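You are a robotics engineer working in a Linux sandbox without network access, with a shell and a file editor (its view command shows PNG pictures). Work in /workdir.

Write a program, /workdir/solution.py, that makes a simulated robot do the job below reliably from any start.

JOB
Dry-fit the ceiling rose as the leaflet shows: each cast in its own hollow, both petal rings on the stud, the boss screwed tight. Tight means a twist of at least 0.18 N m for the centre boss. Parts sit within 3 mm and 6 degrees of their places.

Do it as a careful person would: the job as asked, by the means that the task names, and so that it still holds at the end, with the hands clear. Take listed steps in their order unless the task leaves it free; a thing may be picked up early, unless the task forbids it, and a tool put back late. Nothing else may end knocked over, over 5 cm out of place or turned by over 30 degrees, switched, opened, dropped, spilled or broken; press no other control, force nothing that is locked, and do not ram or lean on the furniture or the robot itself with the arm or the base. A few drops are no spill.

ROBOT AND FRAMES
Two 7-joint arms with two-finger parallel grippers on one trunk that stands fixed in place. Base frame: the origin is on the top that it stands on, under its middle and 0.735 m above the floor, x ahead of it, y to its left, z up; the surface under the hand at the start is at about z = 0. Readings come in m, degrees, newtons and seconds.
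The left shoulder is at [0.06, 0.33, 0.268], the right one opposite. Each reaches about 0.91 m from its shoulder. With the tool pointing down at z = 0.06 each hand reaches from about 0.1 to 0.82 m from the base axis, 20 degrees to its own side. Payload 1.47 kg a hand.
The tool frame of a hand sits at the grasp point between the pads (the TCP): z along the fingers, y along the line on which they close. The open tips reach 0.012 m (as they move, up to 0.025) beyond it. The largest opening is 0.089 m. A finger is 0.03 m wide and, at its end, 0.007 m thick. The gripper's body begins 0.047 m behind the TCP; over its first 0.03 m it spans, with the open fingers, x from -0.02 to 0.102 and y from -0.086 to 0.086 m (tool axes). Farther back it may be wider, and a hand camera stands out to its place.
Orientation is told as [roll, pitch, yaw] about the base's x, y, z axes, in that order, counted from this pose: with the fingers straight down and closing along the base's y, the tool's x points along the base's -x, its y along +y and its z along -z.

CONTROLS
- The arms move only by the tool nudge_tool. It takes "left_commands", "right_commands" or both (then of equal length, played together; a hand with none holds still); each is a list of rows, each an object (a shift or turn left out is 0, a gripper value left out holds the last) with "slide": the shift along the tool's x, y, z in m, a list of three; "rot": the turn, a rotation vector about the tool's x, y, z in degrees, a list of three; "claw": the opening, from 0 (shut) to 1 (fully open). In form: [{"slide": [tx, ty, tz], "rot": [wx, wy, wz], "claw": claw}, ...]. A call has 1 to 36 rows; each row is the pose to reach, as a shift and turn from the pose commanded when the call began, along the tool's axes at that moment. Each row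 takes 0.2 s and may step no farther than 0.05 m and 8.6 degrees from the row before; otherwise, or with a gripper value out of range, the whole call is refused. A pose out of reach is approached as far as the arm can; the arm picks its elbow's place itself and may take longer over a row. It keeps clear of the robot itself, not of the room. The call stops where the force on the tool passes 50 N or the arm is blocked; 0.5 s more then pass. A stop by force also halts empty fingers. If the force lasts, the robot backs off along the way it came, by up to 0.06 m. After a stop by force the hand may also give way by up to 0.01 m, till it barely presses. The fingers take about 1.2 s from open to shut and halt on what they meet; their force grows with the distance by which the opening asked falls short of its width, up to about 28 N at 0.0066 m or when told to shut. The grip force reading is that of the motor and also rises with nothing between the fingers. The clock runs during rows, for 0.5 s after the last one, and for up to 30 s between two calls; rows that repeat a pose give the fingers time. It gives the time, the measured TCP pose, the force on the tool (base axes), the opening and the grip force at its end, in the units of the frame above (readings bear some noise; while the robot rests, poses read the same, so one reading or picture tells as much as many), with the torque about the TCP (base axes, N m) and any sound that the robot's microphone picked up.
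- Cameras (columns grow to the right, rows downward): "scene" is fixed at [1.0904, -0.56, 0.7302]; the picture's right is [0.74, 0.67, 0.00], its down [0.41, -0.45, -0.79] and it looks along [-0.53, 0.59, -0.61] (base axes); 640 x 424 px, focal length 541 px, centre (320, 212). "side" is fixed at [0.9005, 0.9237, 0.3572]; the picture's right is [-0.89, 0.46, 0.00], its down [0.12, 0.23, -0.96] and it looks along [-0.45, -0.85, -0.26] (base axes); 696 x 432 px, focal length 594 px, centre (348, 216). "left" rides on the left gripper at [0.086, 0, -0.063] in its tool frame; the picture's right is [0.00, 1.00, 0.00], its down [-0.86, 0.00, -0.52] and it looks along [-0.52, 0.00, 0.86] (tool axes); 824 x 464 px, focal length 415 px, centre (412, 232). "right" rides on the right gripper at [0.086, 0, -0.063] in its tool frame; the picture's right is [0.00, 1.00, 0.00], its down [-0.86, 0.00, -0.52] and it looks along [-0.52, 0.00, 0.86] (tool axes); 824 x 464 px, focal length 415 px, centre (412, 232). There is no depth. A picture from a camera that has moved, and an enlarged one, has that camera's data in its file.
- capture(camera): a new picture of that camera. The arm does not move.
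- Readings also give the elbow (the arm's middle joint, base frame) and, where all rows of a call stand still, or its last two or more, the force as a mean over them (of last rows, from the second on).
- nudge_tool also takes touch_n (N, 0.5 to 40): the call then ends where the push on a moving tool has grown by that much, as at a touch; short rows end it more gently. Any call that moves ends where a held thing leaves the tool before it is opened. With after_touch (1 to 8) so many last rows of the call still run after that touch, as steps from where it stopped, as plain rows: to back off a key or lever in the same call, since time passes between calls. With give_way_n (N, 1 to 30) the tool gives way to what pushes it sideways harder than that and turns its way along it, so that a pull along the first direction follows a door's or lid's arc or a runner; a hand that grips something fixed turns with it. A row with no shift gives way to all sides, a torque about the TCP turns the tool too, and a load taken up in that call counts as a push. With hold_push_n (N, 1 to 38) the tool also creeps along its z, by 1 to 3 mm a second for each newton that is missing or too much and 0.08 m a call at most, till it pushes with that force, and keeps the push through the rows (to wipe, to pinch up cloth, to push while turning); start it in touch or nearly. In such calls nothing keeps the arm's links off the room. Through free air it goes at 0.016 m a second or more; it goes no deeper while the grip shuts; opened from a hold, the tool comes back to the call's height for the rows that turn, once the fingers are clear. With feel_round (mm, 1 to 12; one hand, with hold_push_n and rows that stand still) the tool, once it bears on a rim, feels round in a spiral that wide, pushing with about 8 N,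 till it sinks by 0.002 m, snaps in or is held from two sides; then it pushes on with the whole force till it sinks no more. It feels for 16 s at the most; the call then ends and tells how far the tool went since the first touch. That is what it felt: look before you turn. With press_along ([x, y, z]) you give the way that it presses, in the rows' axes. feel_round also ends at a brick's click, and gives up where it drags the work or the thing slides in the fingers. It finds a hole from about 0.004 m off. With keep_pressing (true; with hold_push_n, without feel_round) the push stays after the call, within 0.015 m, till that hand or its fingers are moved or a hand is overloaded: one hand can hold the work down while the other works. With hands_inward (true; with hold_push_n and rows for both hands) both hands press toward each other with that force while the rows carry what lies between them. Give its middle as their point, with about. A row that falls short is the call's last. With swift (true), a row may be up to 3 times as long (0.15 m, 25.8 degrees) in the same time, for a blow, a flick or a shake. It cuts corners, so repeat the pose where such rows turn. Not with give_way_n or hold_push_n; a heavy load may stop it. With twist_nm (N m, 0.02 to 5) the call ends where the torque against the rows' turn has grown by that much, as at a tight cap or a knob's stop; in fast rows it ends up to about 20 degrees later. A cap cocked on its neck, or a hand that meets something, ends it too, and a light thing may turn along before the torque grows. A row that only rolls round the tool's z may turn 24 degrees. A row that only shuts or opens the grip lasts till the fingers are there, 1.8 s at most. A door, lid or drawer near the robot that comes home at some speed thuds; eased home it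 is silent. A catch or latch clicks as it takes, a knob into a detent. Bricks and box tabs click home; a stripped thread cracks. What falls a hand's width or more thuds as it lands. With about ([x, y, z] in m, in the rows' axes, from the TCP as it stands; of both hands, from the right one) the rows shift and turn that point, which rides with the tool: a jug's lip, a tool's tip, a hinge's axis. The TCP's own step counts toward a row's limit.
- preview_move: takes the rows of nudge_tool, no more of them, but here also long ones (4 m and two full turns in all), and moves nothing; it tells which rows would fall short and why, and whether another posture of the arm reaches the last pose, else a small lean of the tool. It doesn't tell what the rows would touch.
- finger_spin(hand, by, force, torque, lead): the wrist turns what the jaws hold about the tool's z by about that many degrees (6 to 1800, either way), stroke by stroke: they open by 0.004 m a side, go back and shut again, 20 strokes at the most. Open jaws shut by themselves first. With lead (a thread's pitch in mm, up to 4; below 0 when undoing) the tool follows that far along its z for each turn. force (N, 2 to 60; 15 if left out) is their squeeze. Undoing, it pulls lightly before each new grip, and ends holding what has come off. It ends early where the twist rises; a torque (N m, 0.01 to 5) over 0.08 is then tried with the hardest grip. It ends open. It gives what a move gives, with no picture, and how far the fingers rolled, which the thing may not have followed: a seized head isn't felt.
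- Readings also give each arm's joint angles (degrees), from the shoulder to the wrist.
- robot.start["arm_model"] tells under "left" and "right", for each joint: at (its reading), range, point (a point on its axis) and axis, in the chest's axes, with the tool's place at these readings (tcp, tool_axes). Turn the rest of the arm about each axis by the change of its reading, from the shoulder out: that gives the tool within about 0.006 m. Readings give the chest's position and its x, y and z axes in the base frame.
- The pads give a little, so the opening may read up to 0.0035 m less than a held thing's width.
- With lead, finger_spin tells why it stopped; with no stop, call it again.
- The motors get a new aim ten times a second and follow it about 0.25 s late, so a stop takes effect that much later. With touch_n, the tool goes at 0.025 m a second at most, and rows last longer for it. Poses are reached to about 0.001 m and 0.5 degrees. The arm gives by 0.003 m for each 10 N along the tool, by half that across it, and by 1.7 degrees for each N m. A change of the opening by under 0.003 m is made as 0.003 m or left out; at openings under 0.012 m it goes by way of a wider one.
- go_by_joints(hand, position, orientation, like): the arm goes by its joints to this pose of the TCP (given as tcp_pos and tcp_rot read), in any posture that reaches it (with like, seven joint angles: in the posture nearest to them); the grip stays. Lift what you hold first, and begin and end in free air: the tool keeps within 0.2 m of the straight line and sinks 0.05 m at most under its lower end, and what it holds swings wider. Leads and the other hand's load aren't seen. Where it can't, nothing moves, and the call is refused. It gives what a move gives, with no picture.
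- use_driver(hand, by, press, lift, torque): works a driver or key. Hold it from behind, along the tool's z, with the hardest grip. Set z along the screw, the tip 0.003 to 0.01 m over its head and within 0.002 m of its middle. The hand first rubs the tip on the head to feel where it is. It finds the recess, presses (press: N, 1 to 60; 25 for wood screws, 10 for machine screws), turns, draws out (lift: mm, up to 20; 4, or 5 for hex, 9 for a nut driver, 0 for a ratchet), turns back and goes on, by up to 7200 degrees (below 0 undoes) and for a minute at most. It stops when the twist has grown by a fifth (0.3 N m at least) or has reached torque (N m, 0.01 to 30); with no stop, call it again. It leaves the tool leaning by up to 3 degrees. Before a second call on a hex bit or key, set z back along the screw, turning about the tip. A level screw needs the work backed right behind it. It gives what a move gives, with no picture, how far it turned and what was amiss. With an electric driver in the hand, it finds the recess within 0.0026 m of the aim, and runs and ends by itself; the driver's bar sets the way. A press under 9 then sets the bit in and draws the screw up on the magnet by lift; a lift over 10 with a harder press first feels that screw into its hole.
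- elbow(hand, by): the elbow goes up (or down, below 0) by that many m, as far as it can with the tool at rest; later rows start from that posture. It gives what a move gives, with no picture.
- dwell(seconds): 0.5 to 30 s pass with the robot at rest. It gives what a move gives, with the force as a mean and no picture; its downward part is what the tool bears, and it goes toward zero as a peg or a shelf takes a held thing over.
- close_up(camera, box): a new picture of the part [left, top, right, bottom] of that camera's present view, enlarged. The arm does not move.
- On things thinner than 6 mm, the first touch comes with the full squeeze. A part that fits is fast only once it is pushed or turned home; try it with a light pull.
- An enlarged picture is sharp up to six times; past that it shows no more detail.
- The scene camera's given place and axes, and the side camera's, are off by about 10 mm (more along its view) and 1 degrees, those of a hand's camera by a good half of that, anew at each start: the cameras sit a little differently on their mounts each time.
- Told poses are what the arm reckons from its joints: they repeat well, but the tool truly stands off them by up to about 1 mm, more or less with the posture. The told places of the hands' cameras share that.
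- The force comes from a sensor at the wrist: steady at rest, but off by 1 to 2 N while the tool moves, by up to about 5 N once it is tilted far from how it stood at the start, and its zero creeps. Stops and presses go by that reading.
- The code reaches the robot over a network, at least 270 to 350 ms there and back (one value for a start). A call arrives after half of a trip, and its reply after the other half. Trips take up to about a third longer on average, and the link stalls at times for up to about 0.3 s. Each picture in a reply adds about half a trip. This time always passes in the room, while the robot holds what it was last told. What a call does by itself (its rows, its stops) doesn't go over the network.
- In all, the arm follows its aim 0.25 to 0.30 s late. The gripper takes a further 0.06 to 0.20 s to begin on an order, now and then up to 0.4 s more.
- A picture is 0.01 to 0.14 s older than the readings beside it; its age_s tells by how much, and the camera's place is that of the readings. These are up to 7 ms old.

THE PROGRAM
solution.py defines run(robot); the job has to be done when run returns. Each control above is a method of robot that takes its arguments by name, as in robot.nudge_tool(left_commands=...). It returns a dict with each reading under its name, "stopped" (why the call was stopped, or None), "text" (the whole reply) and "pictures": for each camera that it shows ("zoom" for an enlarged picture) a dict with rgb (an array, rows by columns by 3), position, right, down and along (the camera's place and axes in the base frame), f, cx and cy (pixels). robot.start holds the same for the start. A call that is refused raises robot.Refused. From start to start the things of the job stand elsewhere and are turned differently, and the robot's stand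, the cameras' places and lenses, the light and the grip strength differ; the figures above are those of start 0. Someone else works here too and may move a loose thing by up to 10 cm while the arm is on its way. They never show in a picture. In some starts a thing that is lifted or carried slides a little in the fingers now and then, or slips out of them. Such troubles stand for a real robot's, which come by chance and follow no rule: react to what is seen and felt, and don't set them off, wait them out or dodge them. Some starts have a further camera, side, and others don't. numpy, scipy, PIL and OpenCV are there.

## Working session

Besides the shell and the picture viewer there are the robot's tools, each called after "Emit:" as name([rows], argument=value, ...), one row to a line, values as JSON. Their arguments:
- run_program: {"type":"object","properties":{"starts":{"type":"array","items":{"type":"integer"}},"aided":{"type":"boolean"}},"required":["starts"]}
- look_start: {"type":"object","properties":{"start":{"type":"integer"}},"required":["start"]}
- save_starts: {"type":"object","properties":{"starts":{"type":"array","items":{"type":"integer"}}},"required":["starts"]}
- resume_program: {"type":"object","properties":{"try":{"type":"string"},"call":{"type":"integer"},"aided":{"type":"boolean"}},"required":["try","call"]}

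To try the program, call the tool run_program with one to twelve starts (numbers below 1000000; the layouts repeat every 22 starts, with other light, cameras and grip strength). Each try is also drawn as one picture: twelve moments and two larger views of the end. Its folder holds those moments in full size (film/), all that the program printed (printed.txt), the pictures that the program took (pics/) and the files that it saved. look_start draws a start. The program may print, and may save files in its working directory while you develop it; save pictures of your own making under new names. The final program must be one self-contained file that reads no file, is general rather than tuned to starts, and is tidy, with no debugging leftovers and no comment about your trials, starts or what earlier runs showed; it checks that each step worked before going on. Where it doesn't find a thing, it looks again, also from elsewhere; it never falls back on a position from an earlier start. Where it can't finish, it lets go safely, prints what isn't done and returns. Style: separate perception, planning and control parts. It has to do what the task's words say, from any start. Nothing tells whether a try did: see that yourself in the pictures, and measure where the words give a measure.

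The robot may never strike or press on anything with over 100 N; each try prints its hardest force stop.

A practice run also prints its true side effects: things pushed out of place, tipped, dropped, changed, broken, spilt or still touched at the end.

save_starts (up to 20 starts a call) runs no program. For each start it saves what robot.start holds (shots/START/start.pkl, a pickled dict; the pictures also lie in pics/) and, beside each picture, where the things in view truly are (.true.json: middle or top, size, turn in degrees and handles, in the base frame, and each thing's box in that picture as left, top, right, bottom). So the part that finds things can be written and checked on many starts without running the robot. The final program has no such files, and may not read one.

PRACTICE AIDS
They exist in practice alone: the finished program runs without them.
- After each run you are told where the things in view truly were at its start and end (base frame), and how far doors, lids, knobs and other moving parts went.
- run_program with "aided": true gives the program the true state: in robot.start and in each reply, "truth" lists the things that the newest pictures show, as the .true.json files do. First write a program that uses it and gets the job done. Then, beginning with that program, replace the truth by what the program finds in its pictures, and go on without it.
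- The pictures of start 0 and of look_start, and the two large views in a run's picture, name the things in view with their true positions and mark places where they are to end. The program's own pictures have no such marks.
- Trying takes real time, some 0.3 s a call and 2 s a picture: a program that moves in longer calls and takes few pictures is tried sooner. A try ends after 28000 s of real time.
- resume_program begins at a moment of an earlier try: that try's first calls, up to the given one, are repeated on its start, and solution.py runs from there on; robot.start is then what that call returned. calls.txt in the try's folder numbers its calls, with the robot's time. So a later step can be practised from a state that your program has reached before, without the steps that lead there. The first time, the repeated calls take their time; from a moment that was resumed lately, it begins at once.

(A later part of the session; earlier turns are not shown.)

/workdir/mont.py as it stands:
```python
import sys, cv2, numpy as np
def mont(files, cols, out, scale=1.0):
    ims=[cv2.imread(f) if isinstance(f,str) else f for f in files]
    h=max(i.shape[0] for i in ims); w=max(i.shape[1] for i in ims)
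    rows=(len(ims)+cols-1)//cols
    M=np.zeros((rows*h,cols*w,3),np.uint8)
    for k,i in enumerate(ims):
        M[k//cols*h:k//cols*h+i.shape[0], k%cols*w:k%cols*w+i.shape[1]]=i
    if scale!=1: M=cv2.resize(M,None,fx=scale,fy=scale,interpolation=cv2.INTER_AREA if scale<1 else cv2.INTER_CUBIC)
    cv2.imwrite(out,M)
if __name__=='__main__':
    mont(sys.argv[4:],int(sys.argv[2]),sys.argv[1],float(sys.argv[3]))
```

```bash
cd /workdir && cat dev/lib.py | head -60; grep -n 'HOME beaded border 3' -B22 runs/033_start44/log.txt | cut -c1-260; ls runs/033_start44 runs/033_start44/film
```

```text
import sys, glob, pickle, time, json
sys.path.insert(0,'/workdir'); sys.path.insert(0,'/workdir/dev')
for _f in sorted(glob.glob('/workdir/src/[a-z]_*.py')): exec(compile(open(_f).read(),_f,'exec'))
from mont import mont
np.set_printoptions(precision=4,suppress=True,linewidth=170)
def start(s): return pickle.load(open(f'/workdir/shots/{s}/start.pkl','rb'))
def canvas(v,g=0.7): return np.ascontiguousarray((255*(v.levels[0][...,::-1].clip(0,255)/255.)**g).astype('u1'))
def draw(im,v,shape,pose,col=None,k=1,off=(0,0),r=1):
    e=shape.edges(pose,v.eye); P=apply(pose,e.points); uv=v.project(P)[0]; ok=v.shows(P)
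    for u,c,t in zip(uv[ok],e.contrast[ok],e.trust[ok]):
        cc=col or ((0,255,0) if abs(c)>.3 and t==1 else (0,255,255) if abs(c)>.3 else (255,0,255))
        cv2.circle(im,tuple(np.round(((u-off+.5)*k-.5)*16).astype(int)),int(r*16),cc,-1,cv2.LINE_AA,4)
    return im
def crop(v,shape,pose,size=300,half=None,dr=True):
    c,d=v.project(apply(pose,shape.middle[None])); c=c[0]; h=(half or shape.radius*1.25)*v.f/d[0]
    k=size/2/h; off=c-h
    M=np.array([[k,0,(-off[0]+.5)*k-.5],[0,k,(-off[1]+.5)*k-.5]])
    im=cv2.warpAffine(canvas(v),M,(size,size),flags=cv2.INTER_CUBIC)
    return draw(im,v,shape,pose,k=k,off=off,r=0.8) if dr else im
def label(im,t,y=14): cv2.putText(im,t,(3,y),0,0.45,(0,255,255),1,cv2.LINE_AA); return im
BYNAME={s.name:s for s in SEATS}
def load(run):
    d=pickle.load(open((glob.glob(f'/workdir/runs/{run}/dump.pkl') or glob.glob(f'/workdir/runs/{run}*/dump.pkl'))[0],'rb')); b=d['bench']
    d['B']=Bench(b['plate'],b['mat'],b['leaflet'],0.003,[Part(BYNAME[n],p,sc,se) for n,p,sc,se in b['parts']]); return d
def getview(d,k):
    s=d['shots'][k]; p=dict(s['picture']); p['rgb']=cv2.imdecode(p['png'],1)
    v=View(p,d['mount'].get(s.get('cam'),np.eye(4)),s['tool'],s['opening']); v.id=k; return v
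def survey_run(s): return '010_start11/' if s==11 else (f'011_start{s}/' if 1<=s<=10 else f'012_start{s}/')
def loads(s):
    d=pickle.load(open(f'/workdir/runs/{survey_run(s)}dump.pkl','rb')); b=d['bench']
    d['B']=Bench(b['plate'],b['mat'],b['leaflet'],0.003,[]); d['views']=[getview(d,k) for k in d['survey']]; return d
def truth(s):
    out={}
    for f in sorted(glob.glob(f'/workdir/shots/{s}/pics/*.true.json')):
        for t in json.load(open(f))['things']: out[(t['name'],tuple(t['centre']))]=t
    return list(out.values())
def true_middle(p):
    return apply(p.pose,p.shape.middle[None])[0]
def compare(parts,T):
    rows=[]; used=set()
    for t in T:
        c=np.array(t['centre']); k=min(range(len(parts)),key=lambda k:np.linalg.norm(parts[k].middle-c)); p=parts[k]; e=(p.middle-c)*1000
        if np.linalg.norm(e)>15: rows.append(f"MISSING {t['name']} {c} tilt {t['tilt']}"); continue
        used.add(k); dy=0 if p.shape.is_round else (yaw_of(p.pose)-t['yaw']+180)%360-180; dt=tilt_of(p.pose)-t['tilt']
        if not t['name'].startswith(p.shape.name) or np.abs(e).max()>2.5 or abs(dy)>4 or abs(dt)>5 or p.score<.6:
            rows.append(f"{t['name']} {c} tilt {t['tilt']} -> {p.shape.name} sc {p.score:.2f} e {np.round(e,1)} dyaw {dy:.0f} dtilt {dt:.0f}")
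    rows.append(' | '.join(f"{p.shape.name[:5]} {np.round(p.middle,3)} t{tilt_of(p.pose):.0f} sc {p.score:.2f}" for k,p in sorted(enumerate(parts),key=lambda x:x[1].shape.name) if k not in used))
    return rows
def loadp(s):
    d=loads(s); m,ps=pickle.load(open(f'/workdir/view/parts{s}.pkl','rb')); d['B'].mat=m; d['B'].parts=[Part(BYNAME[n],p,sc) for n,p,sc in ps]; return d
def nearest(B,xy): return min(B.parts,key=lambda p:np.linalg.norm(p.middle[:2]-xy))
def log(*a): print('  ',*a)
def tw(a,b): return np.round(twist_between(a,b,a[:3,3])*[1e3,1e3,1e3,57.3,57.3,57.3],1)
def bench_at(run,k):
    C=pickle.load(open((glob.glob(f'/workdir/runs/{run}/checks.pkl') or glob.glob(f'/workdir/runs/{run}*/checks.pkl'))[0],'rb')); c=C[k]
    return Bench(c['plate'],c['mat'],c['leaflet'],0.003,[Part(BYNAME[n],p,sc,se) for n,p,sc,se in c['parts']])
463-[ 524]    #277 view 83 right
464-[ 525] SEEN [-0.0002 -0.0007  0.    ] tilt 0.0 sc 0.94
465-[ 526] PLAN beaded border [ 0.4879 -0.3298  0.019 ] tilt 0 sc 0.94 right tilts 0 0 seat 3 open 0.035
466-[ 527]    #278 nudge r 5.5s [7, 12, -2, 137, 1, 31, 115] [0.4876, -0.2929, 0.0418] op 0.0343 0.1 F [0.9, -0.3, 0.6] {'right_commands': (5, [0.0007, -0.0001, 0.07], None), 'touch_n': 5} 
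467-[ 528]    #279 view 84 right
468-[ 528]       TRUE in tool beaded border cast [ 34.1 -14.6  22.8] yaw -74.0 tilt 0
469-[ 528] BETWEEN [ 0.3  0.1  0.3  0.   0.1 -0.1] sc 0.92 arrival [ 0.0003 -0.0004  0.0004]
470-[ 530]    #280 nudge r 2.4s [7, 12, -2, 138, 1, 31, 115] [0.4873, -0.2931, 0.0418] op 0.0191 27.5 F [0.8, -0.1, 0.7] {'right_commands': (2, 0, 0)} 
471-[ 532]    #281 nudge r 2.3s [7, 7, -2, 137, 1, 36, 116] [0.4876, -0.293, 0.0764] op 0.0191 27.4 F [0.8, -0.4, -0.3] {'right_commands': (2, [0.0, 0.0, -0.035], None), 'touch_n': 15} 
472-[ 534]    #282 go_by r 2.5s [30, 10, 2, 130, -1, 40, 48] [0.453, -0.0891, 0.0886] op 0.0191 28.0 F [0.9, -0.2, -0.3] dq [-2. -0.  2.] err [ 0.2 -0.1  0.2] 
473-[ 535]    #283 view 85 right
474-[ 535]       TRUE in tool beaded border cast [ 34.3 -14.1  22.8] yaw -74.9 tilt 0
475-[ 535] HOVER held [-1.5  0.8  0.1  0.2  0.   1. ] 0.83
476-[ 535] plate fit 0.76 41
477-[ 535] HOVER plate [-0.5  0.1 -0.1  0.1  0.1  0.2]
478-[ 537]    #284 nudge r 2.1s [29, 14, 2, 130, -1, 36, 47] [0.4554, -0.0897, 0.0618] op 0.0191 27.9 F [0.8, -0.3, 0.0] {'right_commands': (3, [0.0022, -0.0002, 0.0267], None)} 
479-[ 541]    #285 nudge r 3.0s [29, 15, 2, 130, -1, 35, 47] [0.4553, -0.0898, 0.0548] op 0.0191 27.8 F [0.8, 0.0, 1.4] {'right_commands': (12, [0.0, -0.0, 0.011], None), 'touch_n': 4} stopped in row 11 (right hand): the force on the tool changed by as much as
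480-[ 541] DOWN short 1.1 lateral [0.3569 0.259 ]
481-[ 542]    #286 nudge r 1.8s [30, 15, 2, 130, -1, 36, 47] [0.4554, -0.0897, 0.0548] op 0.0273 0.0 F [0.7, 0.0, 0.1] {'right_commands': (1, 0, np.float64(0.3032694475760992))} 
482-[ 543]    #287 nudge r 1.6s [29, 7, 2, 127, -1, 47, 47] [0.4553, -0.0896, 0.1256] op 0.0273 0.1 F [1.2, 0.0, 0.2] {'right_commands': (4, [0.0, 0.0, -0.07], None)} 
483-[ 544]    #288 view 86 right
484-[ 544] plate fit 0.78 73
485:[ 544] HOME beaded border 3 False [ 0.8 -0.7 -0.   0.1 -0.2  0.5] sc 0.79 n 147 misfit 1.5
runs/033_start44:
calls.txt
checks.pkl
dump.pkl
film
film.png
log.txt
pics
printed.txt
solution.py

runs/033_start44/film:
00_0s.png
01_32s.png
02_62s.png
03_125s.png
04_163s.png
05_223s.png
06_279s.png
07_389s.png
08_483s.png
09_665s.png
10_786s.png
11_907s.png
```

```bash
cd /workdir && cat src/a_geometry.py src/b_shapes.py src/j_control.py
```

```text
"""Dry-fit a ceiling rose in the leaflet's order: broad leaves, slim leaves, flowers and beaded
borders into their hollows, the large and the small petal ring onto the stud, and the boss tight.

The file has five parts: geometry and the things' shapes, perception, planning, control, the job.
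Lengths are in metres and angles in degrees; a pose is a 4 x 4 matrix in the base frame.
"""
import contextlib
import functools
import itertools
from dataclasses import dataclass, field, replace

import cv2
import numpy as np
from scipy.optimize import least_squares
from scipy.sparse.csgraph import dijkstra
from scipy.spatial.transform import Rotation

# ======================================================================================
# Geometry
# ======================================================================================

MM = 0.001
EX, EY, EZ = np.eye(3)
HANDS = ("left", "right")


class Hitch(Exception):
    """A step did not work as planned, and maybe a place needs another look."""

    def __init__(self, what, place=None):
        super().__init__(what)
        self.place = place


def unit(v):
    return v / np.maximum(np.linalg.norm(v, axis=-1, keepdims=True), 1e-12)


def turn(axis, degrees):
    """Rotation matrices about one axis, for one angle or an array of them."""
    x, y, z = axis
    cross = np.array([[0, -z, y], [z, 0, -x], [-y, x, 0]])
    angle = np.radians(np.asarray(degrees, float))[..., None, None]
    return np.eye(3) + np.sin(angle) * cross + (1 - np.cos(angle)) * (cross @ cross)


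def make_pose(position=(0, 0, 0), rotation=np.eye(3)):
    position, rotation = np.asarray(position, float), np.asarray(rotation, float)
    pose = np.zeros(np.broadcast_shapes(position.shape[:-1], rotation.shape[:-2]) + (4, 4))
    pose[..., :3, :3], pose[..., :3, 3], pose[..., 3, 3] = rotation, position, 1
    return pose


def flat_pose(x, y, z, yaw):
    return make_pose(np.stack(np.broadcast_arrays(x, y, z), -1), turn(EZ, yaw))


def inverse(pose):
    back = np.swapaxes(pose[..., :3, :3], -1, -2)
    return make_pose(-(back @ pose[..., :3, 3:])[..., 0], back)


def apply(pose, points):
    """Points (n x 3) carried by a pose, or by each of a stack of poses."""
    return points @ np.swapaxes(pose[..., :3, :3], -1, -2) + pose[..., None, :3, 3]


def shifted(pose, shift):
    moved = np.array(pose)
    moved[..., :3, 3] += shift
    return moved


def twisted(pose, twist, pivot):
    """The pose after a small motion: a shift, and a turn (radians) about the pivot."""
    rotation = Rotation.from_rotvec(twist[3:]).as_matrix()
    return make_pose(pivot + twist[:3] - rotation @ pivot, rotation) @ pose


def rotation_vector(rotation):
    return Rotation.from_matrix(rotation).as_rotvec()


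def angle_between(a, b):
    return np.degrees(np.arccos(np.clip(np.sum(unit(a) * unit(b), -1), -1, 1)))


def tilt_of(pose):
    return angle_between(pose[..., :3, 2], EZ)


def yaw_of(pose):
    return np.degrees(np.arctan2(pose[..., 1, 0], pose[..., 0, 0]))


def close_poses(poses, pose, distance, degrees):
    """Whether poses lie within a distance and a turn of a pose."""
    cosine = (np.sum(poses[..., :3, :3] * pose[:3, :3], (-1, -2)) - 1) / 2
    return (np.linalg.norm(poses[..., :3, 3] - pose[:3, 3], axis=-1) < distance) & (cosine > np.cos(np.radians(degrees)))


def arc(radius, degrees):
    angle = np.radians(degrees)
    return radius * np.stack([np.cos(angle), np.sin(angle)], -1)


def circle(radius, count=36):
    return arc(radius, np.arange(count) * 360 / count)


def at_height(outline, z):
    return np.c_[outline, np.broadcast_to(z, len(outline))]


def box_corners(low, high):
    return np.array(list(itertools.product(*zip(low, high))), float)


def box_distance(points, low, high):
    """Signed distance of points from a box along the axes."""
    outside = np.maximum(np.asarray(low) - points, points - np.asarray(high))
    return np.linalg.norm(np.maximum(outside, 0), axis=-1) + np.minimum(outside.max(-1), 0)



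# ======================================================================================
# The things' shapes (drawn in millimetres)
# ======================================================================================

MAT_TOP = 9 * MM
PLATE_TOP = 26 * MM
PLATE_RADIUS = 155 * MM
HOLLOW_DEPTH = 5 * MM
STUD_HEIGHT = 40 * MM
THREAD_PITCH = 1 * MM
THREAD_TURNS = 4
MAT_SIZE = np.array([0.36, 0.90])
LEAFLET_SIZE = np.array([0.30, 0.41])
LEAFLET_LEAN = 30


def along_segments(starts, ends, spacing):
    """Points spread over segments, the segments' directions there, and their numbers."""
    counts = np.maximum(1, np.round(np.linalg.norm(ends - starts, axis=1) / spacing)).astype(int)
    which = np.repeat(np.arange(len(starts)), counts)
    share = np.concatenate([(np.arange(count) + 0.5) / count for count in counts])
    steps = (ends - starts)[which]
    return starts[which] + share[:, None] * steps, unit(steps), which


@dataclass
class Edges:
    """Edge points of a thing in its own frame. Contrast is positive where the side to the
    left of the tangent is the brighter one, and near 0 where that can't be foretold."""
    points: np.ndarray
    tangents: np.ndarray
    contrast: np.ndarray
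    trust: np.ndarray


class Sheet:
    """A flat thing, told from what is round it by a tint (weights of red, green and blue)."""

    def __init__(self, outlines, tint, spacing):
        corners = [at_height(outline, 0) for outline in outlines]
        ahead = [np.roll(outline, -1, 0) for outline in corners]
        self.points, self.tangents, _ = along_segments(np.vstack(corners), np.vstack(ahead), spacing)
        self.inward = np.cross(EZ, self.tangents)
        self.tint = np.array(tint, np.float32)
        self.middle = np.zeros(3)

    def edges(self, pose, eye):
        ones = np.ones(len(self.points))
        return Edges(self.points, self.tangents, ones, ones)


class Solid:
    """A white part, made of lofts: stacks of (outline, height). Its body is known exactly,
    its relief roughly. It stands on z = 0 and points along x."""

    CELL = 0.4 * MM
    STEPS = np.array([1, 1.8, 2.8, 4, 5.5, 7, 9, 12, 15, 19, 24, 30, 38]) * MM
    tint = None

    def __init__(self, name, body, relief=(), hole=0, grip_lines=(), wall=14, petals=0):
        self.name, self.wall, self.petals = name, wall * MM, petals
        self.grip_lines = [(np.array([x, y, 0]) * MM, way, width * MM) for x, y, way, width in grip_lines]
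        self.is_round = not grip_lines
        self.likenesses = (petals or 12) if self.is_round else 1  # turns in which it sits alike
        self.slides = [np.eye(4)]  # moves that leave it looking much the same
        lofts = [np.array([at_height(*level) for level in loft]) * MM for loft in (body, *relief)]
        self.corners = np.vstack([loft.reshape(-1, 3) for loft in lofts])
        self.low, self.high = self.corners.min(0), self.corners.max(0)
        self.middle = (self.low + self.high) / 2
        self.radius = np.linalg.norm(self.corners - self.middle, axis=1).max()
        self.slices = [a + (b - a) * share for loft in lofts for a, b in zip(loft, loft[1:])
                       for share in np.linspace(0, 1, 7)]
        self.slices.sort(key=lambda ring: ring[0, 2])
        self._draw_heights(hole)
        table = [self._loft_edges(loft, 0.3 if k else 1.0) for k, loft in enumerate(lofts)]
        table[1:] = [rows[rows[:, 2] > rows[0, 2] + 0.5 * MM] for rows in table[1:]]
        if hole:
            bore = np.array([at_height(circle(hole * MM, 16)[::-1], z) for z in (0, self.high[2])])
            table.append(self._loft_edges(bore, 1.0))
        table = np.vstack(table)
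        self.points, self.tangents, self.left, self.right = np.split(table[:, :12], 4, axis=1)
        self.trust = table[:, 12]
        self.crease = (angle_between(self.left, self.right) > 60) & (self.trust == 1)
        self.skin, self.skin_normals = self._spread_over_skin()
        self.petal_rings = [(share * self.high[0], self.high[2] - 1.5 * MM) for share in (0.5, 0.6, 0.7)]
        outside = np.vstack([self.points, self.corners])
        self.shell = outside[np.unique(np.round(outside / (7 * MM)), axis=0, return_index=True)[1]]

    @staticmethod
    def _loft_edges(rings, trust):
        """Rows of point, tangent, the normals of the faces left and right of it, and trust."""
        ahead = np.roll(rings, -1, 1)
        walls = unit(np.cross(ahead[1:] - rings[:-1], rings[1:] - ahead[:-1]))
        cap = np.broadcast_to(EZ, walls[:1].shape)
        starts, ends, left, right = (np.concatenate(pieces).reshape(-1, 3) for pieces in (
            (rings, rings[:-1]), (ahead, rings[1:]),
            (walls, cap, np.roll(walls, 1, 1)), (-cap, walls, walls)))
        points, tangents, which = along_segments(starts, ends, 2 * MM)
        return np.c_[points, tangents, left[which], right[which], np.full(len(points), trust)]

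    def _cells(self, xy):
        return (xy - self.low[:2]) / self.CELL + 3

    def _draw_heights(self, hole):
        self.heights = np.zeros((self._cells(self.high[:2])[::-1] + 4).astype(int), np.float32)
        for ring in self.slices + [at_height(circle(hole * MM), 0)] * bool(hole):
            outline = np.round(self._cells(ring[:, :2]) * 16).astype(np.int32)
            cv2.fillPoly(self.heights, [outline], float(ring[0, 2]), shift=4)
        self.core = cv2.erode(self.heights, np.ones((5, 5))) - 0.4 * MM

    def _spread_over_skin(self):
        """Points all over the surface, with normals as long as the areas that they stand for."""
        stride = int(np.sqrt(np.count_nonzero(self.heights) / 70))
        inside = (self.heights > 0).astype(np.float32)
        smooth = cv2.blur(self.heights, (stride, stride)) / (cv2.blur(inside, (stride, stride)) + 1e-6)
        slope_y, slope_x = np.gradient(smooth, self.CELL)
        rows, columns = (stride * k + stride // 2 for k in np.nonzero(inside[stride // 2::stride, stride // 2::stride]))
        xy = (np.c_[columns, rows] - 3) * self.CELL + self.low[:2]
        area = (stride * self.CELL) ** 2
        tops = np.c_[-slope_x[rows, columns], -slope_y[rows, columns], np.ones(len(xy))] * area
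        foot = np.flatnonzero((self.points[:, 2] == 0) & (self.trust == 1))
        length = np.linalg.norm(np.diff(self.points[foot], axis=0), axis=1).clip(0, 4 * MM).mean()
        foot = foot[::2]
        sides = self.left[foot] * length * self.wall
        points = [at_height(xy, self.heights[rows, columns]), at_height(xy, 0),
                  self.points[foot] + 0.25 * self.wall * EZ, self.points[foot] + 0.75 * self.wall * EZ]
        return np.vstack(points), np.vstack([tops, np.tile(-EZ * area, (len(xy), 1)), sides, sides])

    def _meets_itself(self, points, directions):
        probes = points[:, None] + directions[:, None] * self.STEPS[:, None]
        cells = np.round(self._cells(probes[..., :2])).astype(int)
        rows, columns = self.core.shape
        roof = self.core[cells[..., 1].clip(0, rows - 1), cells[..., 0].clip(0, columns - 1)]
        return ((probes[..., 2] > 0.4 * MM) & (probes[..., 2] < roof)).any(1)

    def edges(self, pose, eye):
        """The outline and the creases that show from the eye, lit from above.
        Of a part that is down in a hollow, the plate hides the foot."""
        to_eye = unit(pose[:3, :3].T @ (eye - pose[:3, 3]) - self.points)
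        left, right = (np.sum(face * to_eye, 1) > 0 for face in (self.left, self.right))
        k = np.flatnonzero((left != right) | (left & right & self.crease))
        hidden = self._meets_itself(self.points[k], to_eye[k])
        hidden |= (left != right)[k] & self._meets_itself(self.points[k], -to_eye[k])
        k = k[~hidden]
        light = [faces[k] * np.clip(1.4 * normals[k] @ pose[2, :3], 0, 1)
                 for faces, normals in ((left, self.left), (right, self.right))]
        sunk = abs(pose[2, 3] - PLATE_TOP + HOLLOW_DEPTH) < 2.4 * MM and pose[2, 2] > 0.998
        points = np.maximum(self.points[k], (-1, -1, sunk * HOLLOW_DEPTH))
        return Edges(points, self.tangents[k], light[0] - light[1], self.trust[k])

    def lowest(self, rotation):
        """How far the part reaches below its origin in these attitudes."""
        return (rotation[..., 2, :] @ self.corners.T).min(-1)


class InShade:
    """A part in the hand's shadow, which leaves open which side of an edge is the brighter."""
    tint = None

    def __init__(self, shape):
        self.shape, self.middle = shape, shape.middle

    def edges(self, pose, eye):
        edges = self.shape.edges(pose, eye)
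        return replace(edges, contrast=0 * edges.contrast, trust=3 * edges.trust)


def leaf_outline(xs, half_widths):
    side = np.c_[xs, half_widths]
    return np.vstack([side * [1, -1], side[::-1]])


def band_outline(inner, outer, half_angle):
    angles = np.linspace(-half_angle, half_angle, 17)
    return np.vstack([arc(outer, angles), arc(inner, angles[::-1])])


def turned_shape(profile, count=36, centre=(0, 0)):
    return [(circle(radius, count) + centre, z) for radius, z in profile]


def leaf(name, outline, pillow, grip_x):
    length, width = np.ptp(outline, axis=0)
    relief = [(outline * scale, z) for *scale, z in pillow]
    return Solid(name, [(outline, 0), (outline, 14)], [relief],
                 grip_lines=[(grip_x, 0, 90, width), (0, 0, 0, length)])


def petal_ring(name, radius, hub, petals):
    relief = turned_shape([(radius - 1.5, 8), (radius - 4, 10.5), (0.68 * radius, 12), (hub, 12)])
    return Solid(name, turned_shape([(radius, 0), (radius, 8)], 48),
                 [relief, turned_shape([(hub, 11), (hub, 13)], 24)], hole=3.6, wall=8, petals=petals)


def beaded_border():
    outline = band_outline(126, 144, 32) - (135, 0)
    bead = [(5.8, 14), (5.1, 17), (3.3, 19), (1, 20)]
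    beads = [turned_shape(bead, 10, centre - (135, 0)) for centre in arc(135, (np.arange(12) - 5.5) * 64 / 12)]
    lines = [(*(arc(134.55, angle) - (135, 0)), angle, 18.9) for angle in (0, -8, 8, -16, 16, -25, 25)]
    border = Solid("beaded border", [(outline, 0), (outline, 14)], beads, grip_lines=lines)
    border.slides = [flat_pose(*(arc(135 * MM, angle) - (135 * MM, 0)), 0, angle) for angle in (0, -3, 3, -6, 6)]
    border.trust *= np.where(border.trust < 1, 0.4, np.where(np.abs(border.tangents[:, 0]) > 0.8, 4, 1))
    return border


BROAD_LEAF = leaf("broad leaf", leaf_outline([-37, -29.8, -10.4, 5.8, 22.4, 37], [7.5, 11.4, 19.3, 21, 15.1, 2.2]),
                  [(1, 1, 14), (0.92, 0.78, 17), (0.55, 0.4, 20)], 2)
SLIM_LEAF = leaf("slim leaf", leaf_outline([-26, -20.5, -7.4, 4.2, 16, 26], [3.8, 5.9, 9.66, 10.5, 7.5, 1.1]),
                 [(1, 1, 14), (0.86, 0.8, 17.5), (0.45, 0.5, 20.3)], 1)
FLOWER = Solid("flower", turned_shape([(15, 0), (15, 14)]),
               [turned_shape([(14, 14), (12.5, 16.3), (9, 18), (2, 19)], 24)], petals=6)
BORDER = beaded_border()
LARGE_RING = petal_ring("large petal ring", 29, 12.2, 12)
SMALL_RING = petal_ring("small petal ring", 20, 8.4, 8)
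BOSS_PROFILE = np.array([(13.1, 0), (13.7, 3), (13.6, 13), (12.7, 18), (10, 23), (6.5, 27), (3.5, 29), (0.5, 30)])
BOSS = Solid("boss", turned_shape(BOSS_PROFILE, 24), wall=17)
BOSS_FLANK = MM * np.array([at_height(circle(np.interp(z, BOSS_PROFILE[:, 1], BOSS_PROFILE[:, 0]), 48), z)
                            for z in np.linspace(2, 26, 14)])

QUARTERS = np.arange(4) * 90
SEATS = {  # in the plate's frame, in the order of the leaflet's steps
    BROAD_LEAF: flat_pose(*arc(76 * MM, QUARTERS).T, -HOLLOW_DEPTH, QUARTERS),
    SLIM_LEAF: flat_pose(*arc(73 * MM, QUARTERS + 45).T, -HOLLOW_DEPTH, QUARTERS + 45),
    FLOWER: flat_pose(*arc(131 * MM, QUARTERS + 45).T, -HOLLOW_DEPTH, QUARTERS + 45),
    BORDER: flat_pose(*arc(135 * MM, QUARTERS).T, -HOLLOW_DEPTH, QUARTERS),
    LARGE_RING: flat_pose(0, 0, 1 * MM, 0)[None],
    SMALL_RING: flat_pose(0, 0, 15 * MM, 0)[None],
    BOSS: flat_pose(0, 0, 29 * MM + THREAD_TURNS * THREAD_PITCH, 0)[None],  # where it meets the thread
}
PART_COUNT = sum(map(len, SEATS.values()))


def on_stud(shape):
    return len(SEATS[shape]) == 1


def plate_sheet():
    hollows = [
        (leaf_outline([38.2, 48.8, 65, 82, 99, 113.6], [7.9, 13.5, 20, 21.8, 15.7, 2.6]), 0),
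        (leaf_outline([46.2, 56.8, 65.7, 77.2, 89.3, 99.5], [4.5, 8, 10.5, 11.3, 8.2, 1.5]), 45),
        (circle(15.8, 24) + (131, 0), 45),
        (band_outline(125.2, 144.8, 32.32), 0)]
    outlines = [outline[::-1] @ turn(EZ, angle + quarter)[:2, :2].T * MM
                for outline, angle in hollows for quarter in QUARTERS]
    return Sheet([circle(PLATE_RADIUS, 120), *outlines], (-0.3, 0, 1), 6 * MM)


def rectangle(size):
    return np.array([[-1, -1], [1, -1], [1, 1], [-1, 1]]) * size / 2


PLATE = plate_sheet()
MAT = Sheet([rectangle(MAT_SIZE)[::-1]], (1, 0, -0.7), 12 * MM)
LEAFLET = Sheet([rectangle(LEAFLET_SIZE)], (-0.3, 0, 1), 8 * MM)


# ======================================================================================
# Control
# ======================================================================================

class Hands:
    """The robot's controls, in terms of poses, with its latest readings."""

    def __init__(self, robot):
        self.robot, self.readings = robot, robot.start
        self.mount_error = {hand: np.eye(4) for hand in HANDS}
        self.aims = {hand: self.tool(hand) for hand in HANDS}

    def joints(self, hand):
        return np.array(self.readings[f"{hand}_joint angles"], float)

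    def tool(self, hand):
        turned = Rotation.from_euler("xyz", self.readings[f"{hand}_tcp_rot"], degrees=True)
        return make_pose(self.readings[f"{hand}_tcp_pos"], turned.as_matrix() @ TOOL_DOWN)

    def aim(self, hand):
        """The pose last commanded, from which rows count. The tool stands a little off it at random."""
        tool = self.tool(hand)
        return self.aims[hand] if close_poses(self.aims[hand], tool, 2.5 * MM, 1.5) else tool

    def opening(self, hand):
        return self.readings[f"{hand}_opening"]

    def call(self, control, **arguments):
        """Use a control; tell why it stopped early, if it did."""
        try:
            self.readings = getattr(self.robot, control)(**arguments)
        except self.robot.Refused as refusal:
            raise Hitch(f"{control} was refused: {refusal}") from None
        return self.readings["stopped"]

    def look(self, camera):
        try:
            picture = self.robot.capture(camera=camera)["pictures"][camera]
        except self.robot.Refused as refusal:
            raise Hitch(f"no picture from the {camera} camera: {refusal}") from None
        if camera not in HANDS:
            return View(picture)
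        return View(picture, self.mount_error[camera], self.tool(camera), self.opening(camera))

    def go(self, hand, joints):
        self.aims[hand] = tool = tool_pose(hand, joints)
        orientation = Rotation.from_matrix(tool[:3, :3] @ TOOL_DOWN).as_euler("xyz", degrees=True)
        return self.call("go_by_joints", hand=hand, position=tool[:3, 3].tolist(),
                         orientation=orientation.tolist(), like=joints.tolist())

    def nudge(self, hand, rows, **options):
        return self.call("nudge_tool", **{f"{hand}_commands": rows}, **options)

    def move(self, hand, goals, step=0.02, **options):
        """Go straight from pose to pose, in rows no longer than a step."""
        start, path = self.aim(hand), np.zeros((1, 6))
        for goal in goals:
            relative = inverse(start) @ goal
            target = np.r_[relative[:3, 3], np.degrees(rotation_vector(relative[:3, :3]))]
            count = int(np.max(np.linalg.norm((target - path[-1]).reshape(2, 3), axis=1) / (step, 6))) + 1
            path = np.vstack([path, np.linspace(path[-1], target, count + 1)[1:]])
        stop = self.nudge(hand, [{"slide": row[:3].tolist(), "rot": row[3:].tolist()} for row in path[1:]], **options)
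        passed = np.linspace(path[:-1], path[1:], 40).reshape(-1, 6) if stop else path[-1:]
        poses = start @ make_pose(passed[:, :3], Rotation.from_rotvec(passed[:, 3:], degrees=True).as_matrix())
        self.aims[hand] = poses[np.linalg.norm(poses[:, :3, 3] - self.tool(hand)[:3, 3], axis=1).argmin()]
        return stop

    def shift(self, hand, shift, step=0.02, **options):
        return self.move(hand, [shifted(self.aim(hand), shift)], step, **options)

    def rub_round(self, hand, radius):
        """Press lightly on the load and lead it once round a small circle, so that it drops into an opening."""
        start = self.aim(hand)
        slides = at_height(arc(radius, np.arange(0, 361, 30)), 0) @ start[:3, :3]
        rows = [{"slide": slide.tolist()} for slide in slides] + [{}] * 3
        stop = self.nudge(hand, rows, hold_push_n=4, press_along=(-start[2, :3]).tolist())
        self.aims[hand] = shifted(start, (self.tool(hand)[2, 3] - start[2, 3] - 1.2 * MM) * EZ)
        return stop

    def wind_back(self, hand, degrees):
        """Roll the empty hand till its wrist stands so far short of the middle of its range."""
        roll = -degrees - SIDE[hand] * self.joints(hand)[6]
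        self.aims[hand] = self.aim(hand) @ flat_pose(0, 0, 0, roll)
        self.nudge(hand, [{"rot": [0, 0, float(angle)]} for angle in np.linspace(0, roll, 2 + int(abs(roll) / 24))[1:]])

    def spin(self, hand, degrees, torque):
        """Screw in what is between the fingers; tell how far, and why it stopped early if it did."""
        stop = self.call("finger_spin", hand=hand, by=degrees, torque=torque, lead=THREAD_PITCH / MM)
        return self.readings["fingers rolled"], stop

    def set_opening(self, hand, opening):
        for _ in range(3):
            if abs(self.opening(hand) - opening) > 3 * MM:
                self.nudge(hand, [{"claw": min(opening / FULL_OPENING, 1)}])

    def shut(self, hand):
        self.nudge(hand, [{"claw": 0}] * 2)

    def holds(self, hand, width):
        return -6 * MM < self.opening(hand) - width < 3 * MM
```

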